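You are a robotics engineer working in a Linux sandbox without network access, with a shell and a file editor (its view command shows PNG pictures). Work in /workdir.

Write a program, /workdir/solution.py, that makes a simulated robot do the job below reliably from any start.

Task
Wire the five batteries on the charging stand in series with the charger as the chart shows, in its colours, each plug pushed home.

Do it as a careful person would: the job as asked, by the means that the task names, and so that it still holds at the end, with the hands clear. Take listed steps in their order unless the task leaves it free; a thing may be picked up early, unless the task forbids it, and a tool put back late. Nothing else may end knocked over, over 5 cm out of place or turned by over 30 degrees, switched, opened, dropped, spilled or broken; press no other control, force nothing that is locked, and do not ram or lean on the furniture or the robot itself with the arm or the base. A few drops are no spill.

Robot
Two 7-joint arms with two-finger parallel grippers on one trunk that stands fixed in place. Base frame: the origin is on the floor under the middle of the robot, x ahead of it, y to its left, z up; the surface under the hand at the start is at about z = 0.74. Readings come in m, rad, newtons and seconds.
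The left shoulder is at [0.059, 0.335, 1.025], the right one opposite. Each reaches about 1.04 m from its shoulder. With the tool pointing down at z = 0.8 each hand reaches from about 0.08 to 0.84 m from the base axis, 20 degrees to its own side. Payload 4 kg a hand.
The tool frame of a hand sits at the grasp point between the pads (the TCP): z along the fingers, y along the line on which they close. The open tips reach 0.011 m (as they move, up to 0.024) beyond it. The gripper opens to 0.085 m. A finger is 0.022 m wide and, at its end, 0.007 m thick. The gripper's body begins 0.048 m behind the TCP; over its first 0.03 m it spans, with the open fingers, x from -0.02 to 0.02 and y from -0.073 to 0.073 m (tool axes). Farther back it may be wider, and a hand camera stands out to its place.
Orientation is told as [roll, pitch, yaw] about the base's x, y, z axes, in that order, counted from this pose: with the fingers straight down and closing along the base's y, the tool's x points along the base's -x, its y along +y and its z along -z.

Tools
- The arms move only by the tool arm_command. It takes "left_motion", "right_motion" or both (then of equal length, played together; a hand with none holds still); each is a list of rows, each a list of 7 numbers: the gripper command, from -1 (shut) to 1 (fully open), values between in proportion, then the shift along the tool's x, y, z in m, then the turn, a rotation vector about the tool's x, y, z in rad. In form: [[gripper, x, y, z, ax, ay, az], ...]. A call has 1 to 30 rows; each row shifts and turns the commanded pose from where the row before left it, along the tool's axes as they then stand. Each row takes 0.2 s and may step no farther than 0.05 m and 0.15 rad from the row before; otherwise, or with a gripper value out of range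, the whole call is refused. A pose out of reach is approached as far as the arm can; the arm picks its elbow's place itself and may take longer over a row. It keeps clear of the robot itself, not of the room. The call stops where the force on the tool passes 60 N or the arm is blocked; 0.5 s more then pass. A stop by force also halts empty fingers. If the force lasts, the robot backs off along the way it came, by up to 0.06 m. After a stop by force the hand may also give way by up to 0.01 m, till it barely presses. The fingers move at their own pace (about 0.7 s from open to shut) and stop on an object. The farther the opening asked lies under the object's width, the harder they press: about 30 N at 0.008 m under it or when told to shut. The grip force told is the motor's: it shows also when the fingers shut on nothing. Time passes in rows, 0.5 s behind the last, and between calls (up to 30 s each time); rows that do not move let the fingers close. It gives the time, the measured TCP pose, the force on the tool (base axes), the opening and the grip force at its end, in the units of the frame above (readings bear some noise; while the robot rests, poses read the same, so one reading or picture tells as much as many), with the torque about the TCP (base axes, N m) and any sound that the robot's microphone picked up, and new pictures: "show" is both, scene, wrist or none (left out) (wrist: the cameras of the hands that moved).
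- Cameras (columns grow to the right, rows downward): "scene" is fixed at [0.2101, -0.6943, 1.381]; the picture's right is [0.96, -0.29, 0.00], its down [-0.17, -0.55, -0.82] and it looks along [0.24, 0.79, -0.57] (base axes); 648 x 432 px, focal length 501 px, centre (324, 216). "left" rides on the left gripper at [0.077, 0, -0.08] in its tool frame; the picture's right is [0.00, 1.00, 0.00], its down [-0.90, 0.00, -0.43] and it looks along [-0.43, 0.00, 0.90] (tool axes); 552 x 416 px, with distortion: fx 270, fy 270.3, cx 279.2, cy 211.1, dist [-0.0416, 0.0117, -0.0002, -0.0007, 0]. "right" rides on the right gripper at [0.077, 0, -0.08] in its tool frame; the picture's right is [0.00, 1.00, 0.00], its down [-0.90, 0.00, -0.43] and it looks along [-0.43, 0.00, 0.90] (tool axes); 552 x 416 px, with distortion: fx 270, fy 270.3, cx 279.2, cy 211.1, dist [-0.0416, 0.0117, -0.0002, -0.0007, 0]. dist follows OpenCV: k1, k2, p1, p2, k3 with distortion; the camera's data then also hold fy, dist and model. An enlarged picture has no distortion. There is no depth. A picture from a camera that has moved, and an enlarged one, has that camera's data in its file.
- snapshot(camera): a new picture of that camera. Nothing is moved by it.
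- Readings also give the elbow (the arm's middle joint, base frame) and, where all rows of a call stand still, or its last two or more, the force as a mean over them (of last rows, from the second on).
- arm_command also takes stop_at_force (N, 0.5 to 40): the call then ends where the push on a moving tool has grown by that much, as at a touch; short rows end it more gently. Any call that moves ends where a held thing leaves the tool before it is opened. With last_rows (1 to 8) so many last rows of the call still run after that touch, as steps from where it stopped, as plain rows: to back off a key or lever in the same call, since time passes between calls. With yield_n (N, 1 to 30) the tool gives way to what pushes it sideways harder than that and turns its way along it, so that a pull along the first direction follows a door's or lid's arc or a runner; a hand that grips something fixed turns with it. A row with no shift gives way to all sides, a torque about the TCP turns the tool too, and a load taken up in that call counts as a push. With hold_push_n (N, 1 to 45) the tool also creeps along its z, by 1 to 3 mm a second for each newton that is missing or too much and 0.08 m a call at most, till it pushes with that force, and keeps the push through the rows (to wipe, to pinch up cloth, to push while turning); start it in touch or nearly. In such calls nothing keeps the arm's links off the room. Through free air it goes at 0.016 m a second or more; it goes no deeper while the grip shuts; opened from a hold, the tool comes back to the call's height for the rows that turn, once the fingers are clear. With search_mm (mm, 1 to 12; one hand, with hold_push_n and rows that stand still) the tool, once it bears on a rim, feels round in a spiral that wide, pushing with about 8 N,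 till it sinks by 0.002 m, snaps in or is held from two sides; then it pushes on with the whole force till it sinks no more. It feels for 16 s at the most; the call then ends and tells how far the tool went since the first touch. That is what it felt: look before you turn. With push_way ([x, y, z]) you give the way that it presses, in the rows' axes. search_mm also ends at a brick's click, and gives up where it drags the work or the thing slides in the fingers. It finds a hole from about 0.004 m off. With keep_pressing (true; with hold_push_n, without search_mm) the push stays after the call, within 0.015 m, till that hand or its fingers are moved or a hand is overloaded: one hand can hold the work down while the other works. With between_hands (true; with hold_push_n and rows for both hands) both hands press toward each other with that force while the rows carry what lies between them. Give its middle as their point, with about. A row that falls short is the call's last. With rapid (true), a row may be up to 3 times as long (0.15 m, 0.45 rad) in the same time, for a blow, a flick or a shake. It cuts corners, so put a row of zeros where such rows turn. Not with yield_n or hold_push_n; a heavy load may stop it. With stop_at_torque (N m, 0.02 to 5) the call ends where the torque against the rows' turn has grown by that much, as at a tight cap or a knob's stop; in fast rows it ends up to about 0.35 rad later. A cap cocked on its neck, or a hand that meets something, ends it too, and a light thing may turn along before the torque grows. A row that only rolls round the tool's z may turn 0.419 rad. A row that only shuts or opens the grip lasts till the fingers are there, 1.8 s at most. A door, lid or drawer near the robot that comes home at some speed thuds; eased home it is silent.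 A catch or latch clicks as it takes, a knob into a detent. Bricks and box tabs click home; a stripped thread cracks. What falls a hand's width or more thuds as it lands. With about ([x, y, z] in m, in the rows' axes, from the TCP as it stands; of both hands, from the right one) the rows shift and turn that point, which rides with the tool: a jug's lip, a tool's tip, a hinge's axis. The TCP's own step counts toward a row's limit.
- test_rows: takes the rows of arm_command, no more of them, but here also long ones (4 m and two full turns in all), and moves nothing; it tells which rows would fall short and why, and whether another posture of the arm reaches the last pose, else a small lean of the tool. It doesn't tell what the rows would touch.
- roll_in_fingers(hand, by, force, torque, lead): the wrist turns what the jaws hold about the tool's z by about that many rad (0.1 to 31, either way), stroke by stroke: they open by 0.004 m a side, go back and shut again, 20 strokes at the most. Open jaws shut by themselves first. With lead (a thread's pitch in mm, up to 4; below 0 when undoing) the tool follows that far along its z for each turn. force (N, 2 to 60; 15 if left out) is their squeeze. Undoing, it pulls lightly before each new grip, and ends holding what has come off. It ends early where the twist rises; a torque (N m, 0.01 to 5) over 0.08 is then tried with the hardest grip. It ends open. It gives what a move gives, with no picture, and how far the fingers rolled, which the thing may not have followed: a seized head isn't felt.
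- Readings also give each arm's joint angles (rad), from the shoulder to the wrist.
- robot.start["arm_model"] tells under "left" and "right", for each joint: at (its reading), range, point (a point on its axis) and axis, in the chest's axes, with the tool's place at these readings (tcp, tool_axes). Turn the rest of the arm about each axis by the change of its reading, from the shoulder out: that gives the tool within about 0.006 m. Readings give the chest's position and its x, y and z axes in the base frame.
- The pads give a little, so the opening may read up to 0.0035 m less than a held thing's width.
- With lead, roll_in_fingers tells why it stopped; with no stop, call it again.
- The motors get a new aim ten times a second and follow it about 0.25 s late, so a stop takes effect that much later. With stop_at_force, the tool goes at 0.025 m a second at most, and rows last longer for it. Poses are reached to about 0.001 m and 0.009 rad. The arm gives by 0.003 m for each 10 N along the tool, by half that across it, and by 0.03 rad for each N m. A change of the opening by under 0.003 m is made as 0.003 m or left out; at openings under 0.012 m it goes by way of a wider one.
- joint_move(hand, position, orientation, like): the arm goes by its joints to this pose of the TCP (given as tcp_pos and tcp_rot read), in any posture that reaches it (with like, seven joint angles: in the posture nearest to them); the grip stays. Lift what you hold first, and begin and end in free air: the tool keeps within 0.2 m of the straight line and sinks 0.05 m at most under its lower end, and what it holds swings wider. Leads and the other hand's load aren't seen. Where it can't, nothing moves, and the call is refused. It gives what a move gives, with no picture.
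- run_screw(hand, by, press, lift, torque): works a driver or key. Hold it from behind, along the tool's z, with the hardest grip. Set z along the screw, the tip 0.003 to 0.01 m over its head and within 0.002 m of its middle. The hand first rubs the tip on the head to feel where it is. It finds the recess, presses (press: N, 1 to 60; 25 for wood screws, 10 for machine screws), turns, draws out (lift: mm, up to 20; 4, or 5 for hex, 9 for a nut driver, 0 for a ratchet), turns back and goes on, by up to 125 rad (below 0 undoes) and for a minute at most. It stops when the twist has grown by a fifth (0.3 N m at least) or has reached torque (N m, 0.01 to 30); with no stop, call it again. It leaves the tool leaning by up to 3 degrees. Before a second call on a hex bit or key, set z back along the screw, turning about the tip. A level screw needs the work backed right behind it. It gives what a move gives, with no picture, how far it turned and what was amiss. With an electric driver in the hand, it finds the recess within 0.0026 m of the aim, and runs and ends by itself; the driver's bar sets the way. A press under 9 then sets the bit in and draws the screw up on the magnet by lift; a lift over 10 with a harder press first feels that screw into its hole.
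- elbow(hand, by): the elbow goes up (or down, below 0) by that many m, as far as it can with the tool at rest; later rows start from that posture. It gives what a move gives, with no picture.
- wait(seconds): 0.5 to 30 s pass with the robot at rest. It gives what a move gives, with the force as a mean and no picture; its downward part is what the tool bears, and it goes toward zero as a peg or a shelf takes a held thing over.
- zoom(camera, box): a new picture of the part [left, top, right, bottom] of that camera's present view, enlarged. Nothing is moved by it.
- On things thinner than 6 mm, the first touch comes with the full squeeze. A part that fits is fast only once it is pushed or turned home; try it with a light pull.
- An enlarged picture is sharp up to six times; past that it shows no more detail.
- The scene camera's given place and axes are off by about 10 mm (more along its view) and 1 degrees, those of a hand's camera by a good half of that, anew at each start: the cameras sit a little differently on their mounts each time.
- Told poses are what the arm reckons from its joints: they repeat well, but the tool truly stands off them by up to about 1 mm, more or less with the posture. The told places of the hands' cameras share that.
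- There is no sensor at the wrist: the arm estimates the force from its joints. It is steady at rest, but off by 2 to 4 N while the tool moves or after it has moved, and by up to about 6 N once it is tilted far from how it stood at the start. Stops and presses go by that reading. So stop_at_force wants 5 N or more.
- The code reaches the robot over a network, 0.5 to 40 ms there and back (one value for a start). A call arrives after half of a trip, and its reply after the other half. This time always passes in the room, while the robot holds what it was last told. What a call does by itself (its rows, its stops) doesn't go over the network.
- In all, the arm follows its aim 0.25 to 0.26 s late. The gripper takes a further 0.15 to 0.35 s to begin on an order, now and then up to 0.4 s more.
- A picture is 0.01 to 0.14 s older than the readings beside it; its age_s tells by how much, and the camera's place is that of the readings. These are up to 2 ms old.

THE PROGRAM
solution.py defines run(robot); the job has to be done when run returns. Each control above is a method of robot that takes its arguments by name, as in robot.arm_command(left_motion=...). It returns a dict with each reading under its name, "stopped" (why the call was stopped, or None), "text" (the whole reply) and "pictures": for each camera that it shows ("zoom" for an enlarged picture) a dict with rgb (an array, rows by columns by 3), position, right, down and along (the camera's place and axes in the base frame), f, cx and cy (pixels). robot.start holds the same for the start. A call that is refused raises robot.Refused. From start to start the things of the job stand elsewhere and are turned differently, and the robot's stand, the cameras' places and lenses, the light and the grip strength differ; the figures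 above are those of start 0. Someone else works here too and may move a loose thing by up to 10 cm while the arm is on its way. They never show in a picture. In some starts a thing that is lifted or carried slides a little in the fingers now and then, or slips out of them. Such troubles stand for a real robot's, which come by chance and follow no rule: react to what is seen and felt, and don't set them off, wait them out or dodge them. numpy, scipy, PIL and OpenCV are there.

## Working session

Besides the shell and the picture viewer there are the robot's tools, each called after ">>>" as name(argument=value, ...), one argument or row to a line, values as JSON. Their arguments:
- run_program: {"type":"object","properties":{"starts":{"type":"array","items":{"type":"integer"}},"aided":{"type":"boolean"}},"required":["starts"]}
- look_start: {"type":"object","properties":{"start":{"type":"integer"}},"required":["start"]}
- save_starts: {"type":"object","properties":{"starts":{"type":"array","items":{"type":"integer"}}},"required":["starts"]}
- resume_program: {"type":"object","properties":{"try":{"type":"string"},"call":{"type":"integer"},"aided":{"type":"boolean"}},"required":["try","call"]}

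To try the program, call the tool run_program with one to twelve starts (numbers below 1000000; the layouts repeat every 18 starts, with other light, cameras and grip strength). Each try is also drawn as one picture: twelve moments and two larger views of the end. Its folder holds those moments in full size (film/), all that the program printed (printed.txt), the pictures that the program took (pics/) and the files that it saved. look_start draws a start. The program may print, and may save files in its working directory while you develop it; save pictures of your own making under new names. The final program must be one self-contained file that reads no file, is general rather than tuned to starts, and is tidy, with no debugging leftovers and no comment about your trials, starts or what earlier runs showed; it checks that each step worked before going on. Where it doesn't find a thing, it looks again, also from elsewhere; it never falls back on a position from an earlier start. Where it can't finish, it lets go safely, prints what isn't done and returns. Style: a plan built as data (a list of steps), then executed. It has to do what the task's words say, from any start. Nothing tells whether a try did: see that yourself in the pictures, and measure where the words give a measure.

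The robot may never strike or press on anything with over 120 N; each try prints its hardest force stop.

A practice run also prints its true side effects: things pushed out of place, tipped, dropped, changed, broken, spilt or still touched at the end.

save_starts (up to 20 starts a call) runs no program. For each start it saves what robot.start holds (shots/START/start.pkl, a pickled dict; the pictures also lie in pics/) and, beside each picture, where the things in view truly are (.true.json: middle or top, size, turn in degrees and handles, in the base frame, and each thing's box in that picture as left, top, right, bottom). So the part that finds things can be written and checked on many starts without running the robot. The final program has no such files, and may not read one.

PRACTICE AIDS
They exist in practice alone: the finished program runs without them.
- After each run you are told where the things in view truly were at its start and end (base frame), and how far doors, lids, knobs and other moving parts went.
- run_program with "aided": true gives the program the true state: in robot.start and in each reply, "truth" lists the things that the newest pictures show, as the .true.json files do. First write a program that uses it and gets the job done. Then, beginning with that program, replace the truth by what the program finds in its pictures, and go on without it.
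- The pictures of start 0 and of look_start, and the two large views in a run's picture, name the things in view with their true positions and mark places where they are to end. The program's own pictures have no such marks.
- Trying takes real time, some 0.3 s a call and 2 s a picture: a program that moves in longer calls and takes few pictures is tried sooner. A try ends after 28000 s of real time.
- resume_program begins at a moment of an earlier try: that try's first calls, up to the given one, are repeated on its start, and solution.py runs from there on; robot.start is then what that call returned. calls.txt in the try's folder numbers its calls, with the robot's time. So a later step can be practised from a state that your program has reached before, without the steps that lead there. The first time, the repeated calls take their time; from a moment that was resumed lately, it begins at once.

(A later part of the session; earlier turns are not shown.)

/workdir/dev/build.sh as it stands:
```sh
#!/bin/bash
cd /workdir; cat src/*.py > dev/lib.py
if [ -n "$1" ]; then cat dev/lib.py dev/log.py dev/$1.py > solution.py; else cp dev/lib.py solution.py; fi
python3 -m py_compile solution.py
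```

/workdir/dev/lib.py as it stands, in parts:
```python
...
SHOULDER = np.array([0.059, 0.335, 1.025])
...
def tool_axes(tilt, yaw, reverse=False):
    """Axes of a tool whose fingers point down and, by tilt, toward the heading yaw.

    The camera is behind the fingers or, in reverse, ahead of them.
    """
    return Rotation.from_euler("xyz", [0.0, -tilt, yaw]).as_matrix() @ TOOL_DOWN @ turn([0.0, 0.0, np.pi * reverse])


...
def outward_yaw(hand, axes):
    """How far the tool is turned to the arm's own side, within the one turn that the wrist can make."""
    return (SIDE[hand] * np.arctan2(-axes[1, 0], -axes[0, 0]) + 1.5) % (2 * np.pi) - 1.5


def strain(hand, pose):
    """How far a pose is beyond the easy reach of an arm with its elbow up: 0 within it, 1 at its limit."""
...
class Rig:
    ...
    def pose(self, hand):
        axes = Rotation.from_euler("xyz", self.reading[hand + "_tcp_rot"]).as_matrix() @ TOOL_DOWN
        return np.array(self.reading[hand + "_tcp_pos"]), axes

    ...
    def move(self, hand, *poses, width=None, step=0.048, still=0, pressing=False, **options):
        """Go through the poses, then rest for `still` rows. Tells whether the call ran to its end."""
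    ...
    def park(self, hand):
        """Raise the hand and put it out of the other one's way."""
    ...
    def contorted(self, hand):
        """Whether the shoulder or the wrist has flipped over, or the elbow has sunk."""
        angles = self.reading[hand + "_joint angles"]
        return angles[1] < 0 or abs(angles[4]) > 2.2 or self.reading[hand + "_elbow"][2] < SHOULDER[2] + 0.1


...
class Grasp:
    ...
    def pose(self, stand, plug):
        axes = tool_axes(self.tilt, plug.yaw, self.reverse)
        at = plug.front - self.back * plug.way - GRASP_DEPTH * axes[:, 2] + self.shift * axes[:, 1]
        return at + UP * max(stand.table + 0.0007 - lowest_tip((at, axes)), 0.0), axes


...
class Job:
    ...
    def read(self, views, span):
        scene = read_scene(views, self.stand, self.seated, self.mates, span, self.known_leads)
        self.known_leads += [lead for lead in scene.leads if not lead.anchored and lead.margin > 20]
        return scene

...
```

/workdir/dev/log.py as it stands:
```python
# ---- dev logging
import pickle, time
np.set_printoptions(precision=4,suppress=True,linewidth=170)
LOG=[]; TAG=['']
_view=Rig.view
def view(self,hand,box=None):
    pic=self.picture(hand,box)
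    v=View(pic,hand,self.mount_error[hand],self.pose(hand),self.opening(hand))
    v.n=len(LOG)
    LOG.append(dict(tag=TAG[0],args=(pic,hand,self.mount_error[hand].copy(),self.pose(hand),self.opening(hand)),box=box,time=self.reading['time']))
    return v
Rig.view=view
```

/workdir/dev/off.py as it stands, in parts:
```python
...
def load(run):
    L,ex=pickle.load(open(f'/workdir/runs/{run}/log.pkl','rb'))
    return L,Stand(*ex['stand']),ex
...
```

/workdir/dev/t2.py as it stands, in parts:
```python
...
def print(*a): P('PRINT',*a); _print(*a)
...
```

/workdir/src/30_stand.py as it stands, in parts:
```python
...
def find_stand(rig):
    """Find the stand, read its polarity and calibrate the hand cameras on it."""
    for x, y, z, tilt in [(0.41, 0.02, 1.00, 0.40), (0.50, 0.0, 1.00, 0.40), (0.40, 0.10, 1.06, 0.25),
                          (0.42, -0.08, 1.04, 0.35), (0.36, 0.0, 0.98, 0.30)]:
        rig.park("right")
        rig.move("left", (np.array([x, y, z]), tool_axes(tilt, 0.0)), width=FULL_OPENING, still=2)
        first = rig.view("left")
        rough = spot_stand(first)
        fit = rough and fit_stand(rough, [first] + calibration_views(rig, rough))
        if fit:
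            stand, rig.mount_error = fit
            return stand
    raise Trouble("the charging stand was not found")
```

View /workdir/runs/016_start4/film.png

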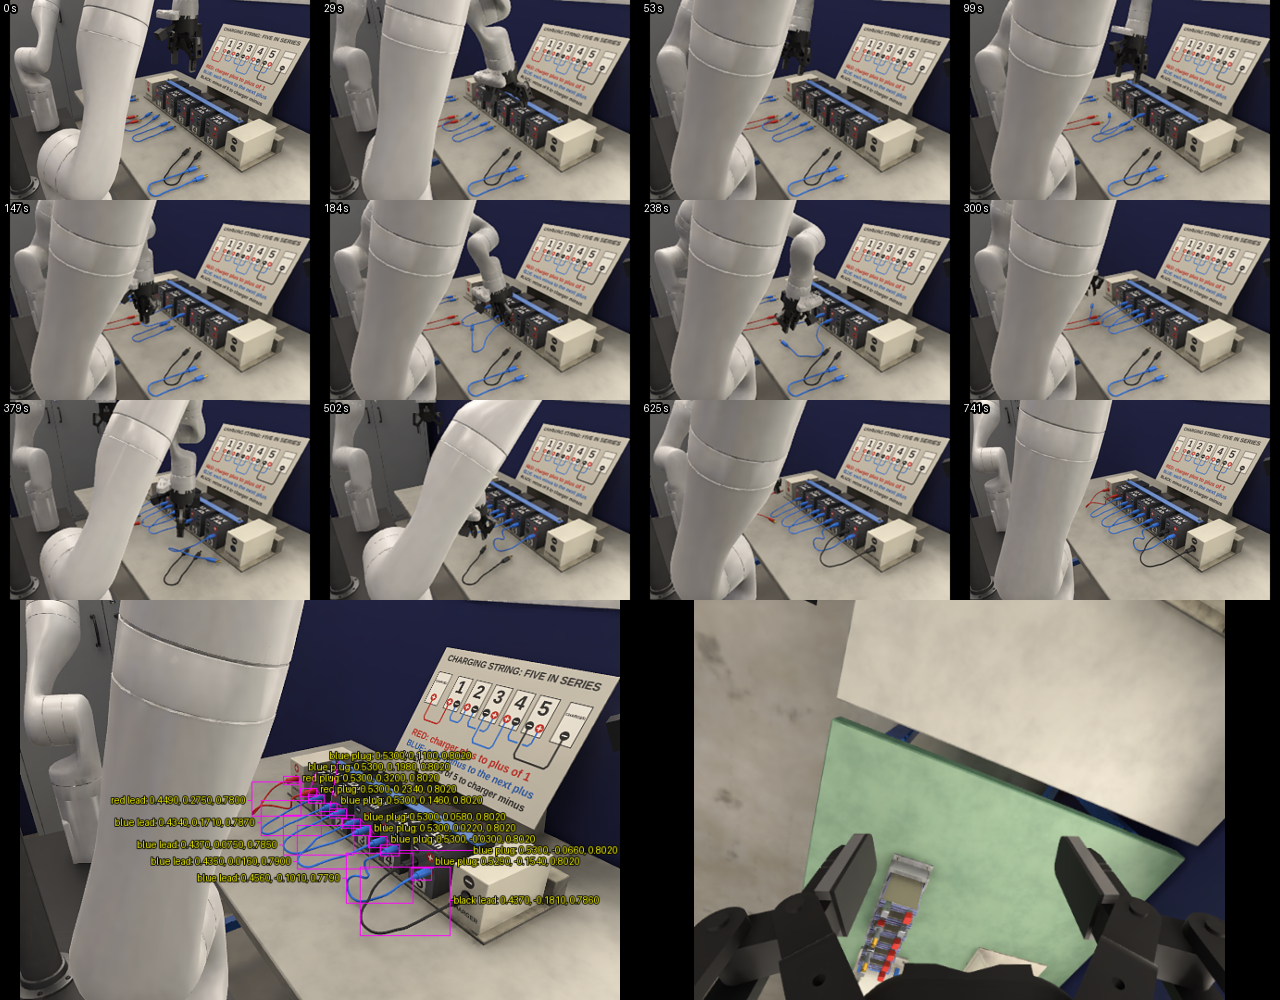

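```bash
cd /workdir && grep -n "" runs/016_start4/log.txt | sed -n '/c19[0-9] /,/c290 /p' | cut -c1-250 | head -90; cat dev/o3.py; cat dev/o4.py
```

```text
73:[ 314s c190 v53]   mv l err [-10.2   1.1  -2.2] F [-16.1   0.6   2.1] op 0.014 gf 41.0   
74:[ 315s c191 v53]   mv l err [-8.6  0.8 -3.8] F [-12.1   0.   -2.6] op 0.014 gf 41.0  heard: snap 
75:[ 316s c192 v53]   mv l err [-0.1 -0.2  0. ] F [ 1.  -0.7 -1.8] op 0.014 gf 40.6   
76:[ 318s c194 v53] inserted snap True
77:[ 328s c201 v56] scene9 4.8s blu(0.424,-0.198,0.747 y-5 p0 s0.74)-blu(0.419,-0.242,0.746 y-6 p0 s0.72) m62 | bla(0.458,-0.113,0.747 y21 p0 s0.76)-bla(0.480,-0.149,0.746 y23 p0 s0.73) m105 LONE ['red(0.395,0.137,0.752 y-18 p7 s0.66)']
78:[ 328s c201 v56] MOVE 0.4s blu(0.419,-0.242,0.746 y-6 p0 s0.72) -> 10 left cov None tilt 0.30 back 0.017 w 0.024 sh 0.0000 rev 0 dir 1 cost 0.06
79:[ 342s c204 v57] again [-0.  -2.3  0. ] -0.00 0.76
80:[ 346s c207 v57]   mv l err [0.4 0.1 0. ] F [0.3 0.6 0.1] op 0.014 gf 41.4   
81:[ 351s c210 v58] held6 blue dtip [ 0.2  2.6 -3.4] dtilt -0.058 dyaw 0.022 score 0.62
82:[ 354s c212 v58]   mv l err [-4.7  1.3 -0.8] F [-6.3  4.8  1.9] op 0.014 gf 40.9   
83:[ 355s c213 v58]   mv l err [-7.9  0.6 -1.8] F [-9.8  3.7  1. ] op 0.014 gf 40.9   
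84:[ 356s c214 v58]   mv l err [-10.6   0.1  -2.2] F [-15.1   5.7   2.8] op 0.014 gf 40.4   
85:[ 356s c215 v58]   mv l err [-8.6 -1.3 -3.3] F [-10.8   2.1  -2. ] op 0.014 gf 41.4  heard: snap 
86:[ 357s c216 v58]   mv l err [0. 0. 0.] F [-0.5  0.8 -0.6] op 0.014 gf 41.1   
87:[ 360s c218 v58] inserted snap True
88:[ 371s c225 v61] scene10 4.4s @10-blu(0.503,-0.207,0.747 y-41 p-5 s0.72) m57 | bla(0.458,-0.114,0.747 y21 p0 s0.70)-bla(0.480,-0.149,0.747 y23 p0 s0.54) m98 LONE ['red(0.396,0.139,0.749 y-15 p0 s0.67)']
89:[ 371s c225 v61] TUG 1.8s blu(0.503,-0.207,0.747 y-41 p-5 s0.72) -> 8 right cov None pinch [ 0.4135 -0.1261  0.7818] pull [-0.0707 -0.0707  0.    ] yaw 0.67 cost 2.03
90:[ 383s c229 v61]   mv r err [0.2 0.  0.5] F [1.5 0.6 1. ] op 0.0028 gf 40.5   
91:[ 388s c230 v61]   ODD r err [13.9 12.4  0.8] F [5.1 0.6 0.9] op 0.0028 gf 40.4 stopped in row 23 (right hand): the force on the tool changed by as mu  [0.103, 0.571, -0.466, 2.227, 0.593, 0.447, 1.436]
92:[ 392s c232 v61]   ODD r err [ 1.3  0.8 -3.3] F [14.1  3.  -4.2] op 0.0216 gf 0.1   [-0.063, 0.433, -0.661, 2.143, 0.414, 0.67, 1.607]
93:[ 394s c233 v61]   ODD r err [-7.2 -2.5  1. ] F [0.6 0.6 2. ] op 0.0852 gf 0.1   [-0.471, 0.635, -1.025, 1.529, 0.384, 1.491, 2.391]
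94:[ 403s c240 v64] scene11 5.1s @10-blu(0.487,-0.099,0.748 y19 p0 s0.70) m56 | bla(0.459,-0.092,0.747 y29 p0 s0.69)-bla(0.481,-0.149,0.747 y21 p0 s0.64) m78 LONE ['red(0.396,0.138,0.751 y-16 p5 s0.70)']
95:[ 403s c240 v64] MOVE 1.6s blu(0.487,-0.099,0.748 y19 p0 s0.70) -> 8 right cov None tilt 0.30 back 0.017 w 0.021 sh -0.0015 rev 0 dir 1 cost 3.89
96:[ 413s c242 v65] again [ 0.2 -2.3  0. ] 0.02 0.71
97:[ 415s c244 v65]   ODD r err [-3.6 -0.9 11.2] F [-1.2 -1.2  2.9] op 0.0212 gf 0.1 stopped in row 5 (right hand): the force on the tool changed by as muc  [0.103, 0.728, -0.599, 2.108, 1.412, 0.431, 1.66]
98:[ 416s c245 v65]   ODD r err [-2.8 -1.4 11.1] F [ 0.3 -1.2  3.4] op 0.0212 gf 0.1 stopped in row 3 (right hand): the force on the tool changed by as muc  [0.101, 0.73, -0.602, 2.105, 1.4, 0.435, 1.677]
99:[ 418s c247 v65] PRINT The blue plug for minus of battery 4: something is in the way of the fingers. Looking again.
100:[ 424s c253 v68] scene12 4.6s @10-blu(0.487,-0.099,0.748 y20 p0 s0.70) m56 | bla(0.460,-0.092,0.747 y29 p0 s0.70)-bla(0.480,-0.148,0.749 y24 p5 s0.60) m96 LONE ['red(0.396,0.139,0.748 y-13 p0 s0.71)', 'blu(0.532,0.073,0.750 y167 p-20 s0.43)']
101:[ 424s c253 v68] TUG 2.1s blu(0.487,-0.099,0.748 y20 p0 s0.70) -> 8 right cov None pinch [ 0.3995 -0.1265  0.7652] pull [-0.0647  0.0268  0.    ] yaw -0.31 cost 2.73
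102:[ 442s c257 v68]   mv r err [-0.1 -0.  -0. ] F [ 0.9  1.5 -1.6] op 0.0052 gf 40.4   
103:[ 454s c266 v71] scene13 5.1s @10-blu(0.328,-0.128,0.747 y109 p0 s0.73) m54 | bla(0.393,-0.060,0.747 y35 p0 s0.78)-bla(0.435,-0.149,0.746 y7 p0 s0.76) m87 LONE ['red(0.396,0.140,0.748 y-12 p0 s0.72)', 'blu(0.532,0.074,0.749 y166 p-21 s0.43)']
104:[ 454s c266 v71] MOVE 0.2s blu(0.328,-0.128,0.747 y109 p0 s0.73) -> 8 right cov None tilt 0.30 back 0.017 w 0.024 sh 0.0000 rev 0 dir 1 cost -0.03
105:[ 467s c269 v72] again [0.8 1.  0. ] 0.00 0.75
106:[ 471s c272 v72]   mv r err [ 0.2  0.1 -0. ] F [ 0.6 -0.8  1.4] op 0.014 gf 40.9   
107:[ 482s c276 v73] held7 blue dtip [-0.1 -0.2 -0.8] dtilt 0.012 dyaw -0.016 score 0.51
108:[ 485s c278 v73]   mv r err [-3.7 -1.  -0.6] F [-7.6 -1.6 -0.5] op 0.014 gf 40.4   
109:[ 485s c279 v73]   mv r err [-6.4 -0.6 -0.2] F [-10.5  -2.1   1. ] op 0.014 gf 40.9   
110:[ 486s c280 v73]   mv r err [-5.9 -0.3 -0.8] F [-9.4 -3.3 -2.1] op 0.014 gf 40.5  heard: snap 
111:[ 487s c281 v73]   mv r err [0.3 0.  0.1] F [-0.3  0.6 -1.3] op 0.014 gf 40.9   
112:[ 489s c283 v73] inserted snap True
113:[ 495s c289 v76] scene14 3.8s bla(0.393,-0.060,0.747 y36 p0 s0.77)-bla(0.434,-0.149,0.746 y7 p0 s0.74) m108 LONE ['red(0.392,0.142,0.746 y9 p-30 s0.59)']
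114:[ 495s c289 v76] MOVE 1.0s bla(0.393,-0.060,0.747 y36 p0 s0.77) -> 9 right cov None tilt 0.30 back 0.017 w 0.024 sh 0.0000 rev 0 dir 1 cost -0.05
115:[ 502s c291 v77] again [ 1.2 -1.5  0. ] -0.02 0.69
116:[ 506s c294 v77]   mv r err [ 0.2 -0.3  0.1] F [1.4 0.2 1.5] op 0.014 gf 41.3   
117:[ 511s c297 v78] held8 black dtip [ 0.3 -0.7 -1.2] dtilt -0.044 dyaw 0.000 score 0.54
118:[ 514s c299 v78]   mv r err [-4.  -1.4  0. ] F [-6.6 -5.6  2. ] op 0.014 gf 40.9   
119:[ 515s c300 v78]   mv r err [-6.9  1.5 -1.1] F [-9.5 -1.4  1.9] op 0.014 gf 41.2   
120:[ 515s c301 v78]   mv r err [-8.7  2.  -2. ] F [-10.5   0.8   0.3] op 0.014 gf 41.1   
121:[ 516s c302 v78]   mv r err [-9.9  2.1 -2.1] F [-15.1  -0.2   2.1] op 0.014 gf 40.3  heard: snap 
122:[ 517s c303 v78]   mv r err [0.  0.  0.1] F [-0.3  0.6  0.7] op 0.014 gf 40.8   
123:[ 519s c305 v78] inserted snap True
124:[ 524s c311 v81] scene15 3.8s @9-bla(0.512,-0.196,0.747 y-27 p0 s0.82) m99 LONE ['red(0.395,0.138,0.750 y-17 p5 s0.68)']
125:[ 524s c311 v81] TUG 1.6s bla(0.512,-0.196,0.747 y-27 p0 s0.82) -> 11 right cov None pinch [ 0.4237 -0.1435  0.7652] pull [-0.0707 -0.0707  0.    ] yaw 0.55 cost 0.85
126:[ 536s c315 v81]   mv r err [ 0.1 -0.1  0.3] F [ 0.7 -1.1 -1. ] op 0.0036 gf 40.9   
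127:[ 549s c324 v84] scene16 3.3s @9-bla(0.330,-0.212,0.747 y-101 p0 s0.79) m99 LONE ['red(0.395,0.138,0.751 y-15 p3 s0.66)']
128:[ 549s c324 v84] MOVE 1.5s bla(0.330,-0.212,0.747 y-101 p0 s0.79) -> 11 right cov 0.225 tilt 0.30 back 0.017 w 0.024 sh 0.0000 rev 0 dir 1 cost -0.08
129:[ 558s c326 v85] again [-1.2  0.   0. ] -0.01 0.68
130:[ 562s c329 v85]   mv r err [ 0.2  0.1 -0.1] F [ 0.3  0.6 -0.5] op 0.0136 gf 41.0   
131:[ 568s c332 v86] held9 black dtip [ 0.6  0.3 -0.5] dtilt -0.022 dyaw 0.000 score 0.52
132:[ 571s c334 v86]   mv r err [-7.7 -0.6 -0.5] F [-0.6 -0.7  0.4] op 0.0136 gf 41.0 stopped in row 7 (right hand): the force on the tool changed by as muc  
133:[ 572s c335 v86]   mv r err [-3.9 -0.2  0.3] F [-8.4 -3.7  1. ] op 0.0136 gf 41.1   
134:[ 573s c336 v86]   mv r err [-4.3  0.8 -0.2] F [-7.9 -2.   2. ] op 0.0136 gf 41.0  heard: snap 
135:[ 573s c337 v86]   mv r err [ 0.   0.  -0.3] F [-0.2 -2.6 -0.3] op 0.0136 gf 40.8   
136:[ 576s c339 v86] inserted snap True
137:[ 586s c346 v89] scene17 3.8s red(0.410,0.193,0.747 y-6 p0 s0.76)-red(0.396,0.138,0.746 y-12 p0 s0.75) m107 LONE ['blu(0.533,0.107,0.747 y173 p0 s0.44)']
138:[ 586s c346 v89] TUG 1.4s red(0.410,0.193,0.747 y-6 p0 s0.76) -> 0 left cov 0.0 pinch [0.3399 0.2018 0.7652] pull [0.0497 0.1201 0.    ] yaw -0.17 cost 0.83
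139:[ 597s c350 v89]   mv l err [-0.1 -0.1 -0. ] F [0.  1.7 1.1] op 0.0036 gf 40.5   
140:[ 611s c359 v92] scene18 3.1s red(0.457,0.312,0.747 y-2 p0 s0.89)-red(0.383,0.165,0.747 y-56 p0 s0.68) m87 LONE []
141:[ 611s c359 v92] MOVE 0.6s red(0.457,0.312,0.747 y-2 p0 s0.89) -> 0 left cov None tilt 0.20 back 0.017 w 0.024 sh 0.0000 rev 0 dir 1 cost 0.02
142:[ 617s c361 v93] again [ 0.3 -1.2  0. ] -0.02 0.88
143:[ 621s c364 v93]   mv l err [ 0.2  0.  -0.1] F [1.  2.3 1. ] op 0.014 gf 40.3   
144:[ 625s c367 v94] held10 red dtip [-1.   0.9  1.7] dtilt 0.039 dyaw 0.011 score 0.76
145:[ 629s c369 v94]   mv l err [-4.  -0.9  0.4] F [ 0.1 -1.6  0.9] op 0.014 gf 41.2 stopped in row 7 (left hand): the force on the tool changed by as much  
146:[ 630s c370 v94]   mv l err [-3.7  0.2 -1.1] F [-7.2 -2.2  2.8] op 0.014 gf 40.7   
147:[ 630s c371 v94]   mv l err [-6.8  0.5 -3.1] F [-10.   -0.9  -0.7] op 0.014 gf 41.2   
148:[ 631s c372 v94]   mv l err [-9.9  0.1 -3.4] F [-15.5  -1.1   1.3] op 0.014 gf 41.0   
149:[ 632s c373 v94]   mv l err [-9.2  0.2 -4.9] F [-15.4  -1.9  -2.7] op 0.014 gf 40.9  heard: snap 
150:[ 633s c374 v94]   mv l err [-0.1  0.1 -0.1] F [-1.9 -1.2  1.1] op 0.014 gf 41.0   
151:[ 635s c376 v94] inserted snap True
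152:[ 640s c382 v97] scene19 4.7s @0-red(0.381,0.166,0.747 y-87 p0 s0.68) m102 LONE ['blu(0.535,0.100,0.747 y174 p0 s0.43)']
153:[ 640s c382 v97] TUG 1.4s red(0.381,0.166,0.747 y-87 p0 s0.68) -> 1 left cov 0.0 pinch [0.3784 0.2472 0.7652] pull [0.   0.13 0.  ] yaw 1.69 cost 1.22
154:[ 654s c386 v97]   mv l err [ 0.1 -0.3  0.1] F [2.4 2.6 0. ] op 0.0036 gf 41.2   
155:[ 670s c395 v100] scene20 3.5s @0-red(0.348,0.227,0.747 y-103 p0 s0.88) m102 LONE ['blu(0.491,0.151,0.848 y176 p20 s0.60)', 'blu(0.533,0.099,0.748 y175 p0 s0.42)']
156:[ 670s c395 v100] MOVE 0.1s red(0.348,0.227,0.747 y-103 p0 s0.88) -> 1 left cov None tilt 0.30 back 0.017 w 0.024 sh 0.0000 rev 0 dir 1 cost -0.06
157:[ 682s c398 v101] again [-1.4 -1.5  0. ] -0.00 0.82
158:[ 686s c401 v101]   mv l err [ 0.1 -0.1  0.4] F [1.7 2.  0.4] op 0.014 gf 40.5   
159:[ 696s c405 v102] held11 red dtip [-1.8 -0.8  0.7] dtilt -0.023 dyaw 0.013 score 0.58
160:[ 699s c407 v102]   mv l err [-3.6 -1.3 -0.3] F [-1.3  0.2  0.5] op 0.014 gf 40.7 stopped in row 7 (left hand): the force on the tool changed by as much  
161:[ 700s c408 v102]   mv l err [-3.9 -0.2 -0.1] F [-9.4 -1.3  1.7] op 0.014 gf 40.9   
162:[ 701s c409 v102]   mv l err [-7.   0.2 -0.3] F [-14.2   0.1   2. ] op 0.014 gf 40.7   
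exec(open('/workdir/dev/off.py').read())
run,si=sys.argv[1],int(sys.argv[2])
L,stand,ex=load(run); t=time.time(); s=scene_of(L,stand,ex,si); print(time.time()-t)
extra=[]
for p in s.plugs:
    if p.socket is not None: continue
    l=s.lead_of(p)
    print(p.colour,p.front,round(np.degrees(p.yaw)),round(np.degrees(p.pitch)),round(p.score,2),l and (l.other(p).socket,round(l.margin),s.covered_to(p)))
    if l and len(sys.argv)>3 and p.colour==sys.argv[3]:
        t=time.time(); g=rank_grasps(s,p,int(sys.argv[4])); t1=time.time(); u=rank_tugs(s,p,int(sys.argv[4]))
        print('  ',round(t1-t,1),g[:1]); 
        if u: a,b=u[0].pose; print('  ',round(time.time()-t1,1),u[0].hand,a,u[0].pull,round(u[0].cost,2)); extra.append(np.array([a,a+u[0].pull])+b[:,2]*.024)
ims=[draw(v,s.plugs,[l.path for l in s.leads],1.0) for v in s.views]
for im,v in zip(ims,s.views):
    for e in extra: q=v.project(e).astype(int); cv2.arrowedLine(im,tuple(map(int,q[0])),tuple(map(int,q[-1])),(0,0,0),1,tipLength=.1)
grid(ims,3)
exec(open('/workdir/dev/off.py').read())
run=sys.argv[1]; L,stand,ex=load(run)
ims=[]
for n in map(int,sys.argv[2:]):
    im=View(*L[n]['args']).rgb.copy(); 
    if im.shape[1]>560: im=cv2.resize(im,None,fx=416/im.shape[0],fy=416/im.shape[0],interpolation=cv2.INTER_AREA)
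    cv2.putText(im,str(n),(5,20),0,.7,(255,255,0),2); ims.append(im)
grid(ims,3)
```

```bash
cd /workdir && cat dev/off.py; python3 - <<'E'
import pickle,numpy as np
exec(open('dev/lib.py').read())
np.set_printoptions(precision=3,suppress=True,linewidth=170)
for k in range(18):
    s=pickle.load(open(f'shots/{k}/start.pkl','rb'))
    print(k,s['left_tcp_pos'],s['left_joint angles'],s['right_tcp_pos'],s['chest position'])
for x,y,z,t in [(0.41, 0.02, 1.00, 0.40), (0.50, 0.0, 1.00, 0.40), (0.40, 0.10, 1.06, 0.25),(0.42, -0.08, 1.04, 0.35), (0.36, 0.0, 0.98, 0.30)]:
    print(strain('left',(np.array([x,y,z]),tool_axes(t,0))))
E
head -30 runs/016_start4/calls.txt | cut -c1-200
```

```text
import sys,pickle,time,json,glob; sys.path.insert(0,'/workdir/dev')
exec(''.join(open(f).read() for f in sorted(glob.glob('/workdir/src/*.py'))))
np.set_printoptions(precision=4,suppress=True,linewidth=170)
def load(run):
    L,ex=pickle.load(open(f'/workdir/runs/{run}/log.pkl','rb'))
    return L,Stand(*ex['stand']),ex
def mk(l,stand,white=None): return read_colours(View(*l['args']),stand,white)
BGR={'red':(255,160,0),'blue':(0,255,255),'black':(255,0,255)}
def draw(v,plugs=(),paths=(),s=1):
    im=cv2.resize(v.rgb,None,fx=s,fy=s,interpolation=cv2.INTER_CUBIC)
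    P=lambda p:((v.project(np.array(p))+.5)*s-.5).round().astype(np.int32)
    for i,p in enumerate(paths): cv2.polylines(im,[P(p)],False,[(0,255,0),(255,255,0),(255,0,255),(255,255,255),(255,128,0),(0,0,0)][i%6],1)
    for p in plugs:
        a=unit(np.cross(p.way,p.front-v.position))
        out=[p.front+p.way*x+a*y for x,y in[(-.038,.003),(-.028,.004),(-.028,.007),(0,.007),(0,.003),(.015,.003),(.018,.001),(.018,-.001),(.015,-.003),(0,-.003),(0,-.007),(-.028,-.007),(-.028,-.004),(-.038,-.003)]]
        cv2.polylines(im,[P(out)],True,BGR[p.colour],1)
        cv2.putText(im,'%.2f'%p.score,tuple(map(int,P(p.front+p.way*.03))),0,.4,(0,0,0),1)
    return im
def grid(ims,cols,f='/workdir/pics/m.png'):
    h=max(i.shape[0] for i in ims);w=max(i.shape[1] for i in ims)
    M=np.zeros((h*((len(ims)+cols-1)//cols),w*cols,3),np.uint8)
    for k,i in enumerate(ims): M[k//cols*h:k//cols*h+i.shape[0],k%cols*w:k%cols*w+i.shape[1]]=i
    cv2.imwrite(f,M[...,::-1])
def showmaps(v):
    m=v.maps; im=np.dstack([m['red'][...,0]+m['red'][...,1],m['black'][...,0]+m['red'][...,1],m['blue'][...,0]])
    im+=.15*(1-m['red'][...,3:])+.15*(1-m['black'][...,3:])
    return (np.clip(im,0,1)*255).astype(np.uint8)

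def scene_of(L,stand,ex,si):
    sc=ex['scenes'][si]; views=[mk(L[n],stand) for n in sc['views']]
    mates=sc.get('mates') or {k:o for s in build_plan(stand) for k,o in itertools.permutations(s.sockets)}
    earlier=[Lead('',tuple(Plug(*p) for p in l),None) for l in sc.get('earlier',[])]
    return read_scene(views,stand,sc['seated'],mates,sc['span'],earlier)
0 [0.4223, 0.1816, 1.0899] [-0.176, 0.262, -0.742, 1.485, 0.176, 1.461, 2.574] [0.422, -0.1817, 1.1216] [0.0, 0.0001, 1.0249]
1 [0.4444, 0.1177, 1.125] [0.152, 0.349, -0.539, 1.23, 0.176, 1.609, 2.484] [0.4093, -0.2098, 1.1195] [-0.0001, -0.0001, 1.0248]
2 [0.3741, 0.0388, 1.057] [0.654, 0.295, -0.122, 1.477, 0.037, 1.374, 2.363] [0.424, -0.3405, 1.0798] [-0.0001, 0.0001, 1.0247]
3 [0.3874, 0.2493, 1.1331] [-0.845, 0.478, -1.696, 1.497, 0.475, 1.691, 2.335] [0.4372, -0.143, 1.1169] [0.0001, -0.0002, 1.0248]
4 [0.452, 0.302, 1.0425] [2.246, -0.698, 1.489, 1.655, 0.695, 1.559, 2.347] [0.4553, -0.0694, 1.0501] [-0.0001, -0.0, 1.025]
5 [0.4436, 0.1218, 1.0856] [0.166, 0.339, -0.482, 1.361, 0.155, 1.48, 2.505] [0.5018, -0.3228, 1.0401] [0.0002, -0.0001, 1.0246]
6 [0.4409, 0.1313, 1.095] [0.07, 0.335, -0.597, 1.356, 0.187, 1.506, 2.491] [0.4222, -0.1822, 1.0709] [0.0001, -0.0002, 1.0248]
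7 [0.4889, 0.2373, 1.0637] [-0.323, 0.419, -0.817, 1.408, 0.304, 1.442, 2.651] [0.4213, -0.1844, 1.1154] [-0.0001, 0.0, 1.0249]
8 [0.4335, 0.1529, 1.1214] [0.124, 0.269, -0.436, 1.33, 0.112, 1.569, 2.594] [0.4258, -0.1732, 1.0639] [0.0, 0.0, 1.0248]
9 [0.4087, 0.2098, 1.1291] [-0.616, 0.44, -1.47, 1.426, 0.44, 1.658, 2.342] [0.4194, -0.1889, 1.1002] [-0.0, 0.0001, 1.0248]
10 [0.4309, 0.1604, 1.1269] [0.106, 0.255, -0.436, 1.33, 0.106, 1.581, 2.613] [0.3876, -0.2479, 1.1405] [-0.0001, -0.0001, 1.0249]
11 [0.4233, 0.1802, 1.0789] [-0.353, 0.349, -1.042, 1.508, 0.302, 1.457, 2.445] [0.4437, -0.1188, 1.0691] [0.0001, 0.0, 1.0247]
12 [0.4546, 0.0664, 1.0903] [0.445, 0.405, -0.229, 1.216, 0.089, 1.531, 2.482] [0.3893, -0.2452, 1.1175] [-0.0, 0.0002, 1.0248]
13 [0.4301, 0.1631, 1.0883] [-0.066, 0.288, -0.665, 1.447, 0.178, 1.468, 2.545] [0.4919, -0.233, 1.0415] [0.0002, 0.0001, 1.0248]
14 [0.5236, 0.3546, 1.0353] [0.532, 0.485, 0.946, 1.435, -0.393, 1.419, -2.724] [0.4449, -0.1145, 1.127] [-0.0, -0.0001, 1.0249]
15 [0.4339, 0.1536, 1.0713] [0.052, 0.29, -0.524, 1.477, 0.147, 1.414, 2.56] [0.4209, -0.1871, 1.0893] [0.0, 0.0, 1.0248]
16 [0.4244, 0.1767, 1.0748] [-0.014, 0.244, -0.531, 1.522, 0.124, 1.408, 2.62] [0.5, -0.2123, 1.0513] [0.0002, -0.0001, 1.0248]
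17 [0.4316, 0.1566, 1.1188] [0.105, 0.26, -0.449, 1.349, 0.112, 1.557, 2.602] [0.4078, -0.2122, 1.1044] [-0.0002, 0.0, 1.0248]
0.0
0.0
0.32132699557247496
0.0
0.0
1 2.9 s arm_command
2 5.5 s arm_command
3 5.5 s snapshot
4 6.2 s arm_command
5 6.2 s snapshot
6 8.2 s arm_command
7 8.2 s snapshot
8 10.1 s arm_command
9 10.1 s snapshot
10 12.4 s arm_command
11 12.4 s snapshot
12 14.1 s arm_command
13 14.1 s snapshot
14 16.6 s arm_command
15 23.4 s joint_move
16 27.1 s arm_command
17 27.1 s snapshot
18 29.4 s arm_command
19 29.4 s snapshot
20 31.3 s arm_command
21 31.3 s snapshot
22 33.7 s arm_command
23 33.7 s snapshot
24 35.4 s arm_command
25 35.4 s snapshot
26 40.9 s arm_command
27 40.9 s snapshot
28 42.7 s arm_command
29 42.8 s snapshot
30 44.5 s arm_command
```

```bash
cd /workdir && python3 - <<'E'
import pickle,numpy as np
exec(open('dev/lib.py').read())
np.set_printoptions(precision=3,suppress=True,linewidth=170)
s=pickle.load(open(f'shots/14/start.pkl','rb'))
print(s['arm_model']['left'].keys())
m=s['arm_model']['left']
print({k:(v if k!='joints' else [j['range'] for j in v]) for k,v in m.items()})
for k in range(18):
    s=pickle.load(open(f'shots/{k}/start.pkl','rb'))
    print(k,s['right_joint angles'],s['left_tcp_rot'],s['right_tcp_rot'])
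J=[]
for k in (19,20,21,4,5,6):
    L,ex=pickle.load(open(f'runs/016_start{k}/log.pkl','rb'))
    J+=[j[2] for j in ex['joints']]
J=np.array(J); print(J.min(0),J.max(0)); print(np.percentile(J,[1,5,50,95,99],axis=0))
E
```

```text
dict_keys(['at', 'range', 'point', 'axis', 'slides', 'tcp', 'tool_axes'])
{'at': [0.53215, 0.48485, 0.9451, 1.43501, -0.392, 1.41965, -2.72394], 'range': [[-3.05433, 3.05433], [-2.19911, 2.19911], [-3.05433, 3.05433], [0.03491, 2.53073], [-3.05433, 3.05433], [-2.04204, 2.04204], [-3.05433, 3.05433]], 'point': [[0.06, 0.33, -0.1284], [0.0627, 0.3346, 0.0], [0.1505, 0.2904, 0.1861], [0.237, 0.2351, 0.3699], [0.4275, 0.3129, 0.3361], [0.5233, 0.355, 0.3201], [0.5234, 0.3549, 0.1526]], 'axis': [[0.0, 0.0, -1.0], [0.5074, 0.8617, 0.0], [0.4016, -0.2364, 0.8848], [-0.3209, 0.8685, 0.3778], [0.9042, 0.3996, -0.1507], [-0.4042, 0.9147, 0.0001], [-0.0001, 0.0001, -1.0]], 'slides': [False, False, False, False, False, False, False], 'tcp': [0.5234, 0.3549, 0.0106], 'tool_axes': [[-1.0, 0.0015, 0.0001], [0.0015, 1.0, 0.0001], [-0.0001, 0.0001, -1.0]]}
0 [-0.218, 0.267, -0.817, 1.393, 0.194, 1.562, 2.559] [0.0, 0.0, 0.0] [0.002, -0.002, -0.002]
1 [-0.588, 0.358, -1.311, 1.456, 0.346, 1.587, 2.442] [0.0, 0.0, 0.0] [0.002, -0.002, -0.002]
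2 [2.065, -0.665, 1.351, 1.637, 0.648, 1.651, 2.429] [0.0, 0.0, 0.0] [0.003, 0.0, -0.002]
3 [0.049, 0.311, -0.592, 1.316, 0.171, 1.567, 2.522] [-0.003, 0.0, 0.002] [0.0, 0.0, 0.0]
4 [0.344, 0.426, -0.372, 1.333, 0.152, 1.407, 2.426] [0.0, -0.001, 0.0] [0.002, -0.002, -0.005]
5 [-0.728, 0.723, -1.438, 1.45, 0.717, 1.573, 2.477] [0.0, 0.0, 0.0] [0.0, -0.002, -0.002]
6 [-0.291, 0.312, -0.918, 1.534, 0.25, 1.417, 2.499] [0.0, 0.0, 0.0] [0.0, 0.0, -0.002]
7 [-0.33, 0.307, -0.988, 1.412, 0.257, 1.557, 2.501] [0.0, -0.002, 0.0] [0.0, 0.0, -0.002]
8 [-0.188, 0.305, -0.799, 1.536, 0.222, 1.393, 2.515] [0.0, 0.002, -0.002] [0.0, 0.0, 0.0]
9 [-0.283, 0.271, -0.869, 1.47, 0.206, 1.496, 2.557] [0.0, 0.0, -0.002] [0.0, 0.0, -0.002]
10 [-0.848, 0.421, -1.63, 1.473, 0.422, 1.684, 2.403] [0.0, 0.0, -0.002] [0.0, 0.0, -0.002]
11 [0.119, 0.361, -0.564, 1.398, 0.192, 1.436, 2.464] [0.0, -0.001, 0.0] [0.0, 0.0, 0.002]
12 [-0.845, 0.391, -1.562, 1.538, 0.393, 1.597, 2.435] [0.0, 0.0, 0.0] [0.0, -0.002, -0.002]
13 [-0.457, 0.564, -1.147, 1.447, 0.515, 1.456, 2.452] [0.0, 0.0, 0.0] [0.0, -0.004, -0.002]
14 [0.188, 0.349, -0.496, 1.215, 0.162, 1.616, 2.491] [0.0, 0.0, -0.002] [0.0, 0.001, -0.002]
15 [-0.379, 0.332, -1.047, 1.491, 0.288, 1.484, 2.47] [0.0, -0.002, 0.0] [0.0, 0.0, -0.002]
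16 [-0.234, 0.464, -0.791, 1.381, 0.326, 1.431, 2.594] [0.0, 0.0, -0.001] [0.0, 0.0, 0.0]
17 [-0.599, 0.349, -1.292, 1.506, 0.337, 1.536, 2.454] [-0.002, 0.0, -0.002] [0.0, -0.002, 0.0]
[-1.269 -0.866 -1.691  0.422 -1.037 -0.155 -1.576] [3.061 1.194 1.876 2.318 1.745 1.888 3.051]
[[-1.097  0.272 -1.429  0.763 -0.667  0.155 -1.165]
 [-0.769  0.361 -1.194  1.007 -0.135  0.345 -0.65 ]
 [ 0.129  0.724 -0.466  1.735  0.593  0.768  2.007]
 [ 0.842  0.983  0.242  2.212  1.257  1.613  2.58 ]
 [ 1.091  1.049  0.653  2.296  1.452  1.744  2.749]]
```

```bash
cd /workdir && python3 - <<'E'
import pickle,numpy as np
exec(open('dev/lib.py').read())
np.set_printoptions(precision=3,suppress=True,linewidth=170)
J=[]
for k in (19,20,21,4,5,6):
    L,ex=pickle.load(open(f'runs/016_start{k}/log.pkl','rb'))
    J+=[j[2][6]+outward_yaw(j[1],j[4][1]) for j in ex['joints']]
J=np.array(J); print(J.min(0),J.max(0)); print(np.percentile(J,[1,5,50,95,99],axis=0))
E
python3 - <<'E'
p='/workdir/src/20_rig.py'; s=open(p).read()
s=s.replace('''        """Whether the shoulder or the wrist has flipped over, or the elbow has sunk."""
        angles = self.reading[hand + "_joint angles"]
        return angles[1] < 0 or abs(angles[4]) > 2.2 or self.reading[hand + "_elbow"][2] < SHOULDER[2] + 0.1
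''','''        """Whether the shoulder or the wrist has flipped over, the hand is wound up, or the elbow has sunk."""
        angles = self.reading[hand + "_joint angles"]
        wound = angles[6] + outward_yaw(hand, self.pose(hand)[1]) < -1.0
        return angles[1] < 0 or abs(angles[4]) > 2.2 or wound or self.reading[hand + "_elbow"][2] < SHOULDER[2] + 0.1
''')
open(p,'w').write(s)
p='/workdir/src/30_stand.py'; s=open(p).read()
s=s.replace('''        rig.park("right")
        rig.move("left",''','''        rig.park("right")
        if rig.contorted("left"):
            rig.park("left")
        rig.move("left",''')
open(p,'w').write(s)
E
cd /workdir; dev/build.sh t2
cat > dev/chk.sh <<'E'
#!/bin/bash
# usage chk.sh RUN  -> unusual lines
for d in /workdir/runs/$1_start*; do echo "== $(basename $d) tugs $(grep -c TUG $d/log.txt) search $(grep -c SEARCH $d/log.txt) $(tail -1 $d/log.txt)"; grep "ODD\|PRINT\|PRESSED\|LAID\|JOINTMOVE\|none\|snap False\| gap \|Trace\|pop\|thud" $d/log.txt | grep -v " gap .* 0.0$\|All twelve" | cut -c1-${2:-150}; done
E
chmod +x dev/chk.sh
```

```text
0.8220000000000002 3.7581853071795868
[1.431 1.646 2.163 3.353 3.656]
```

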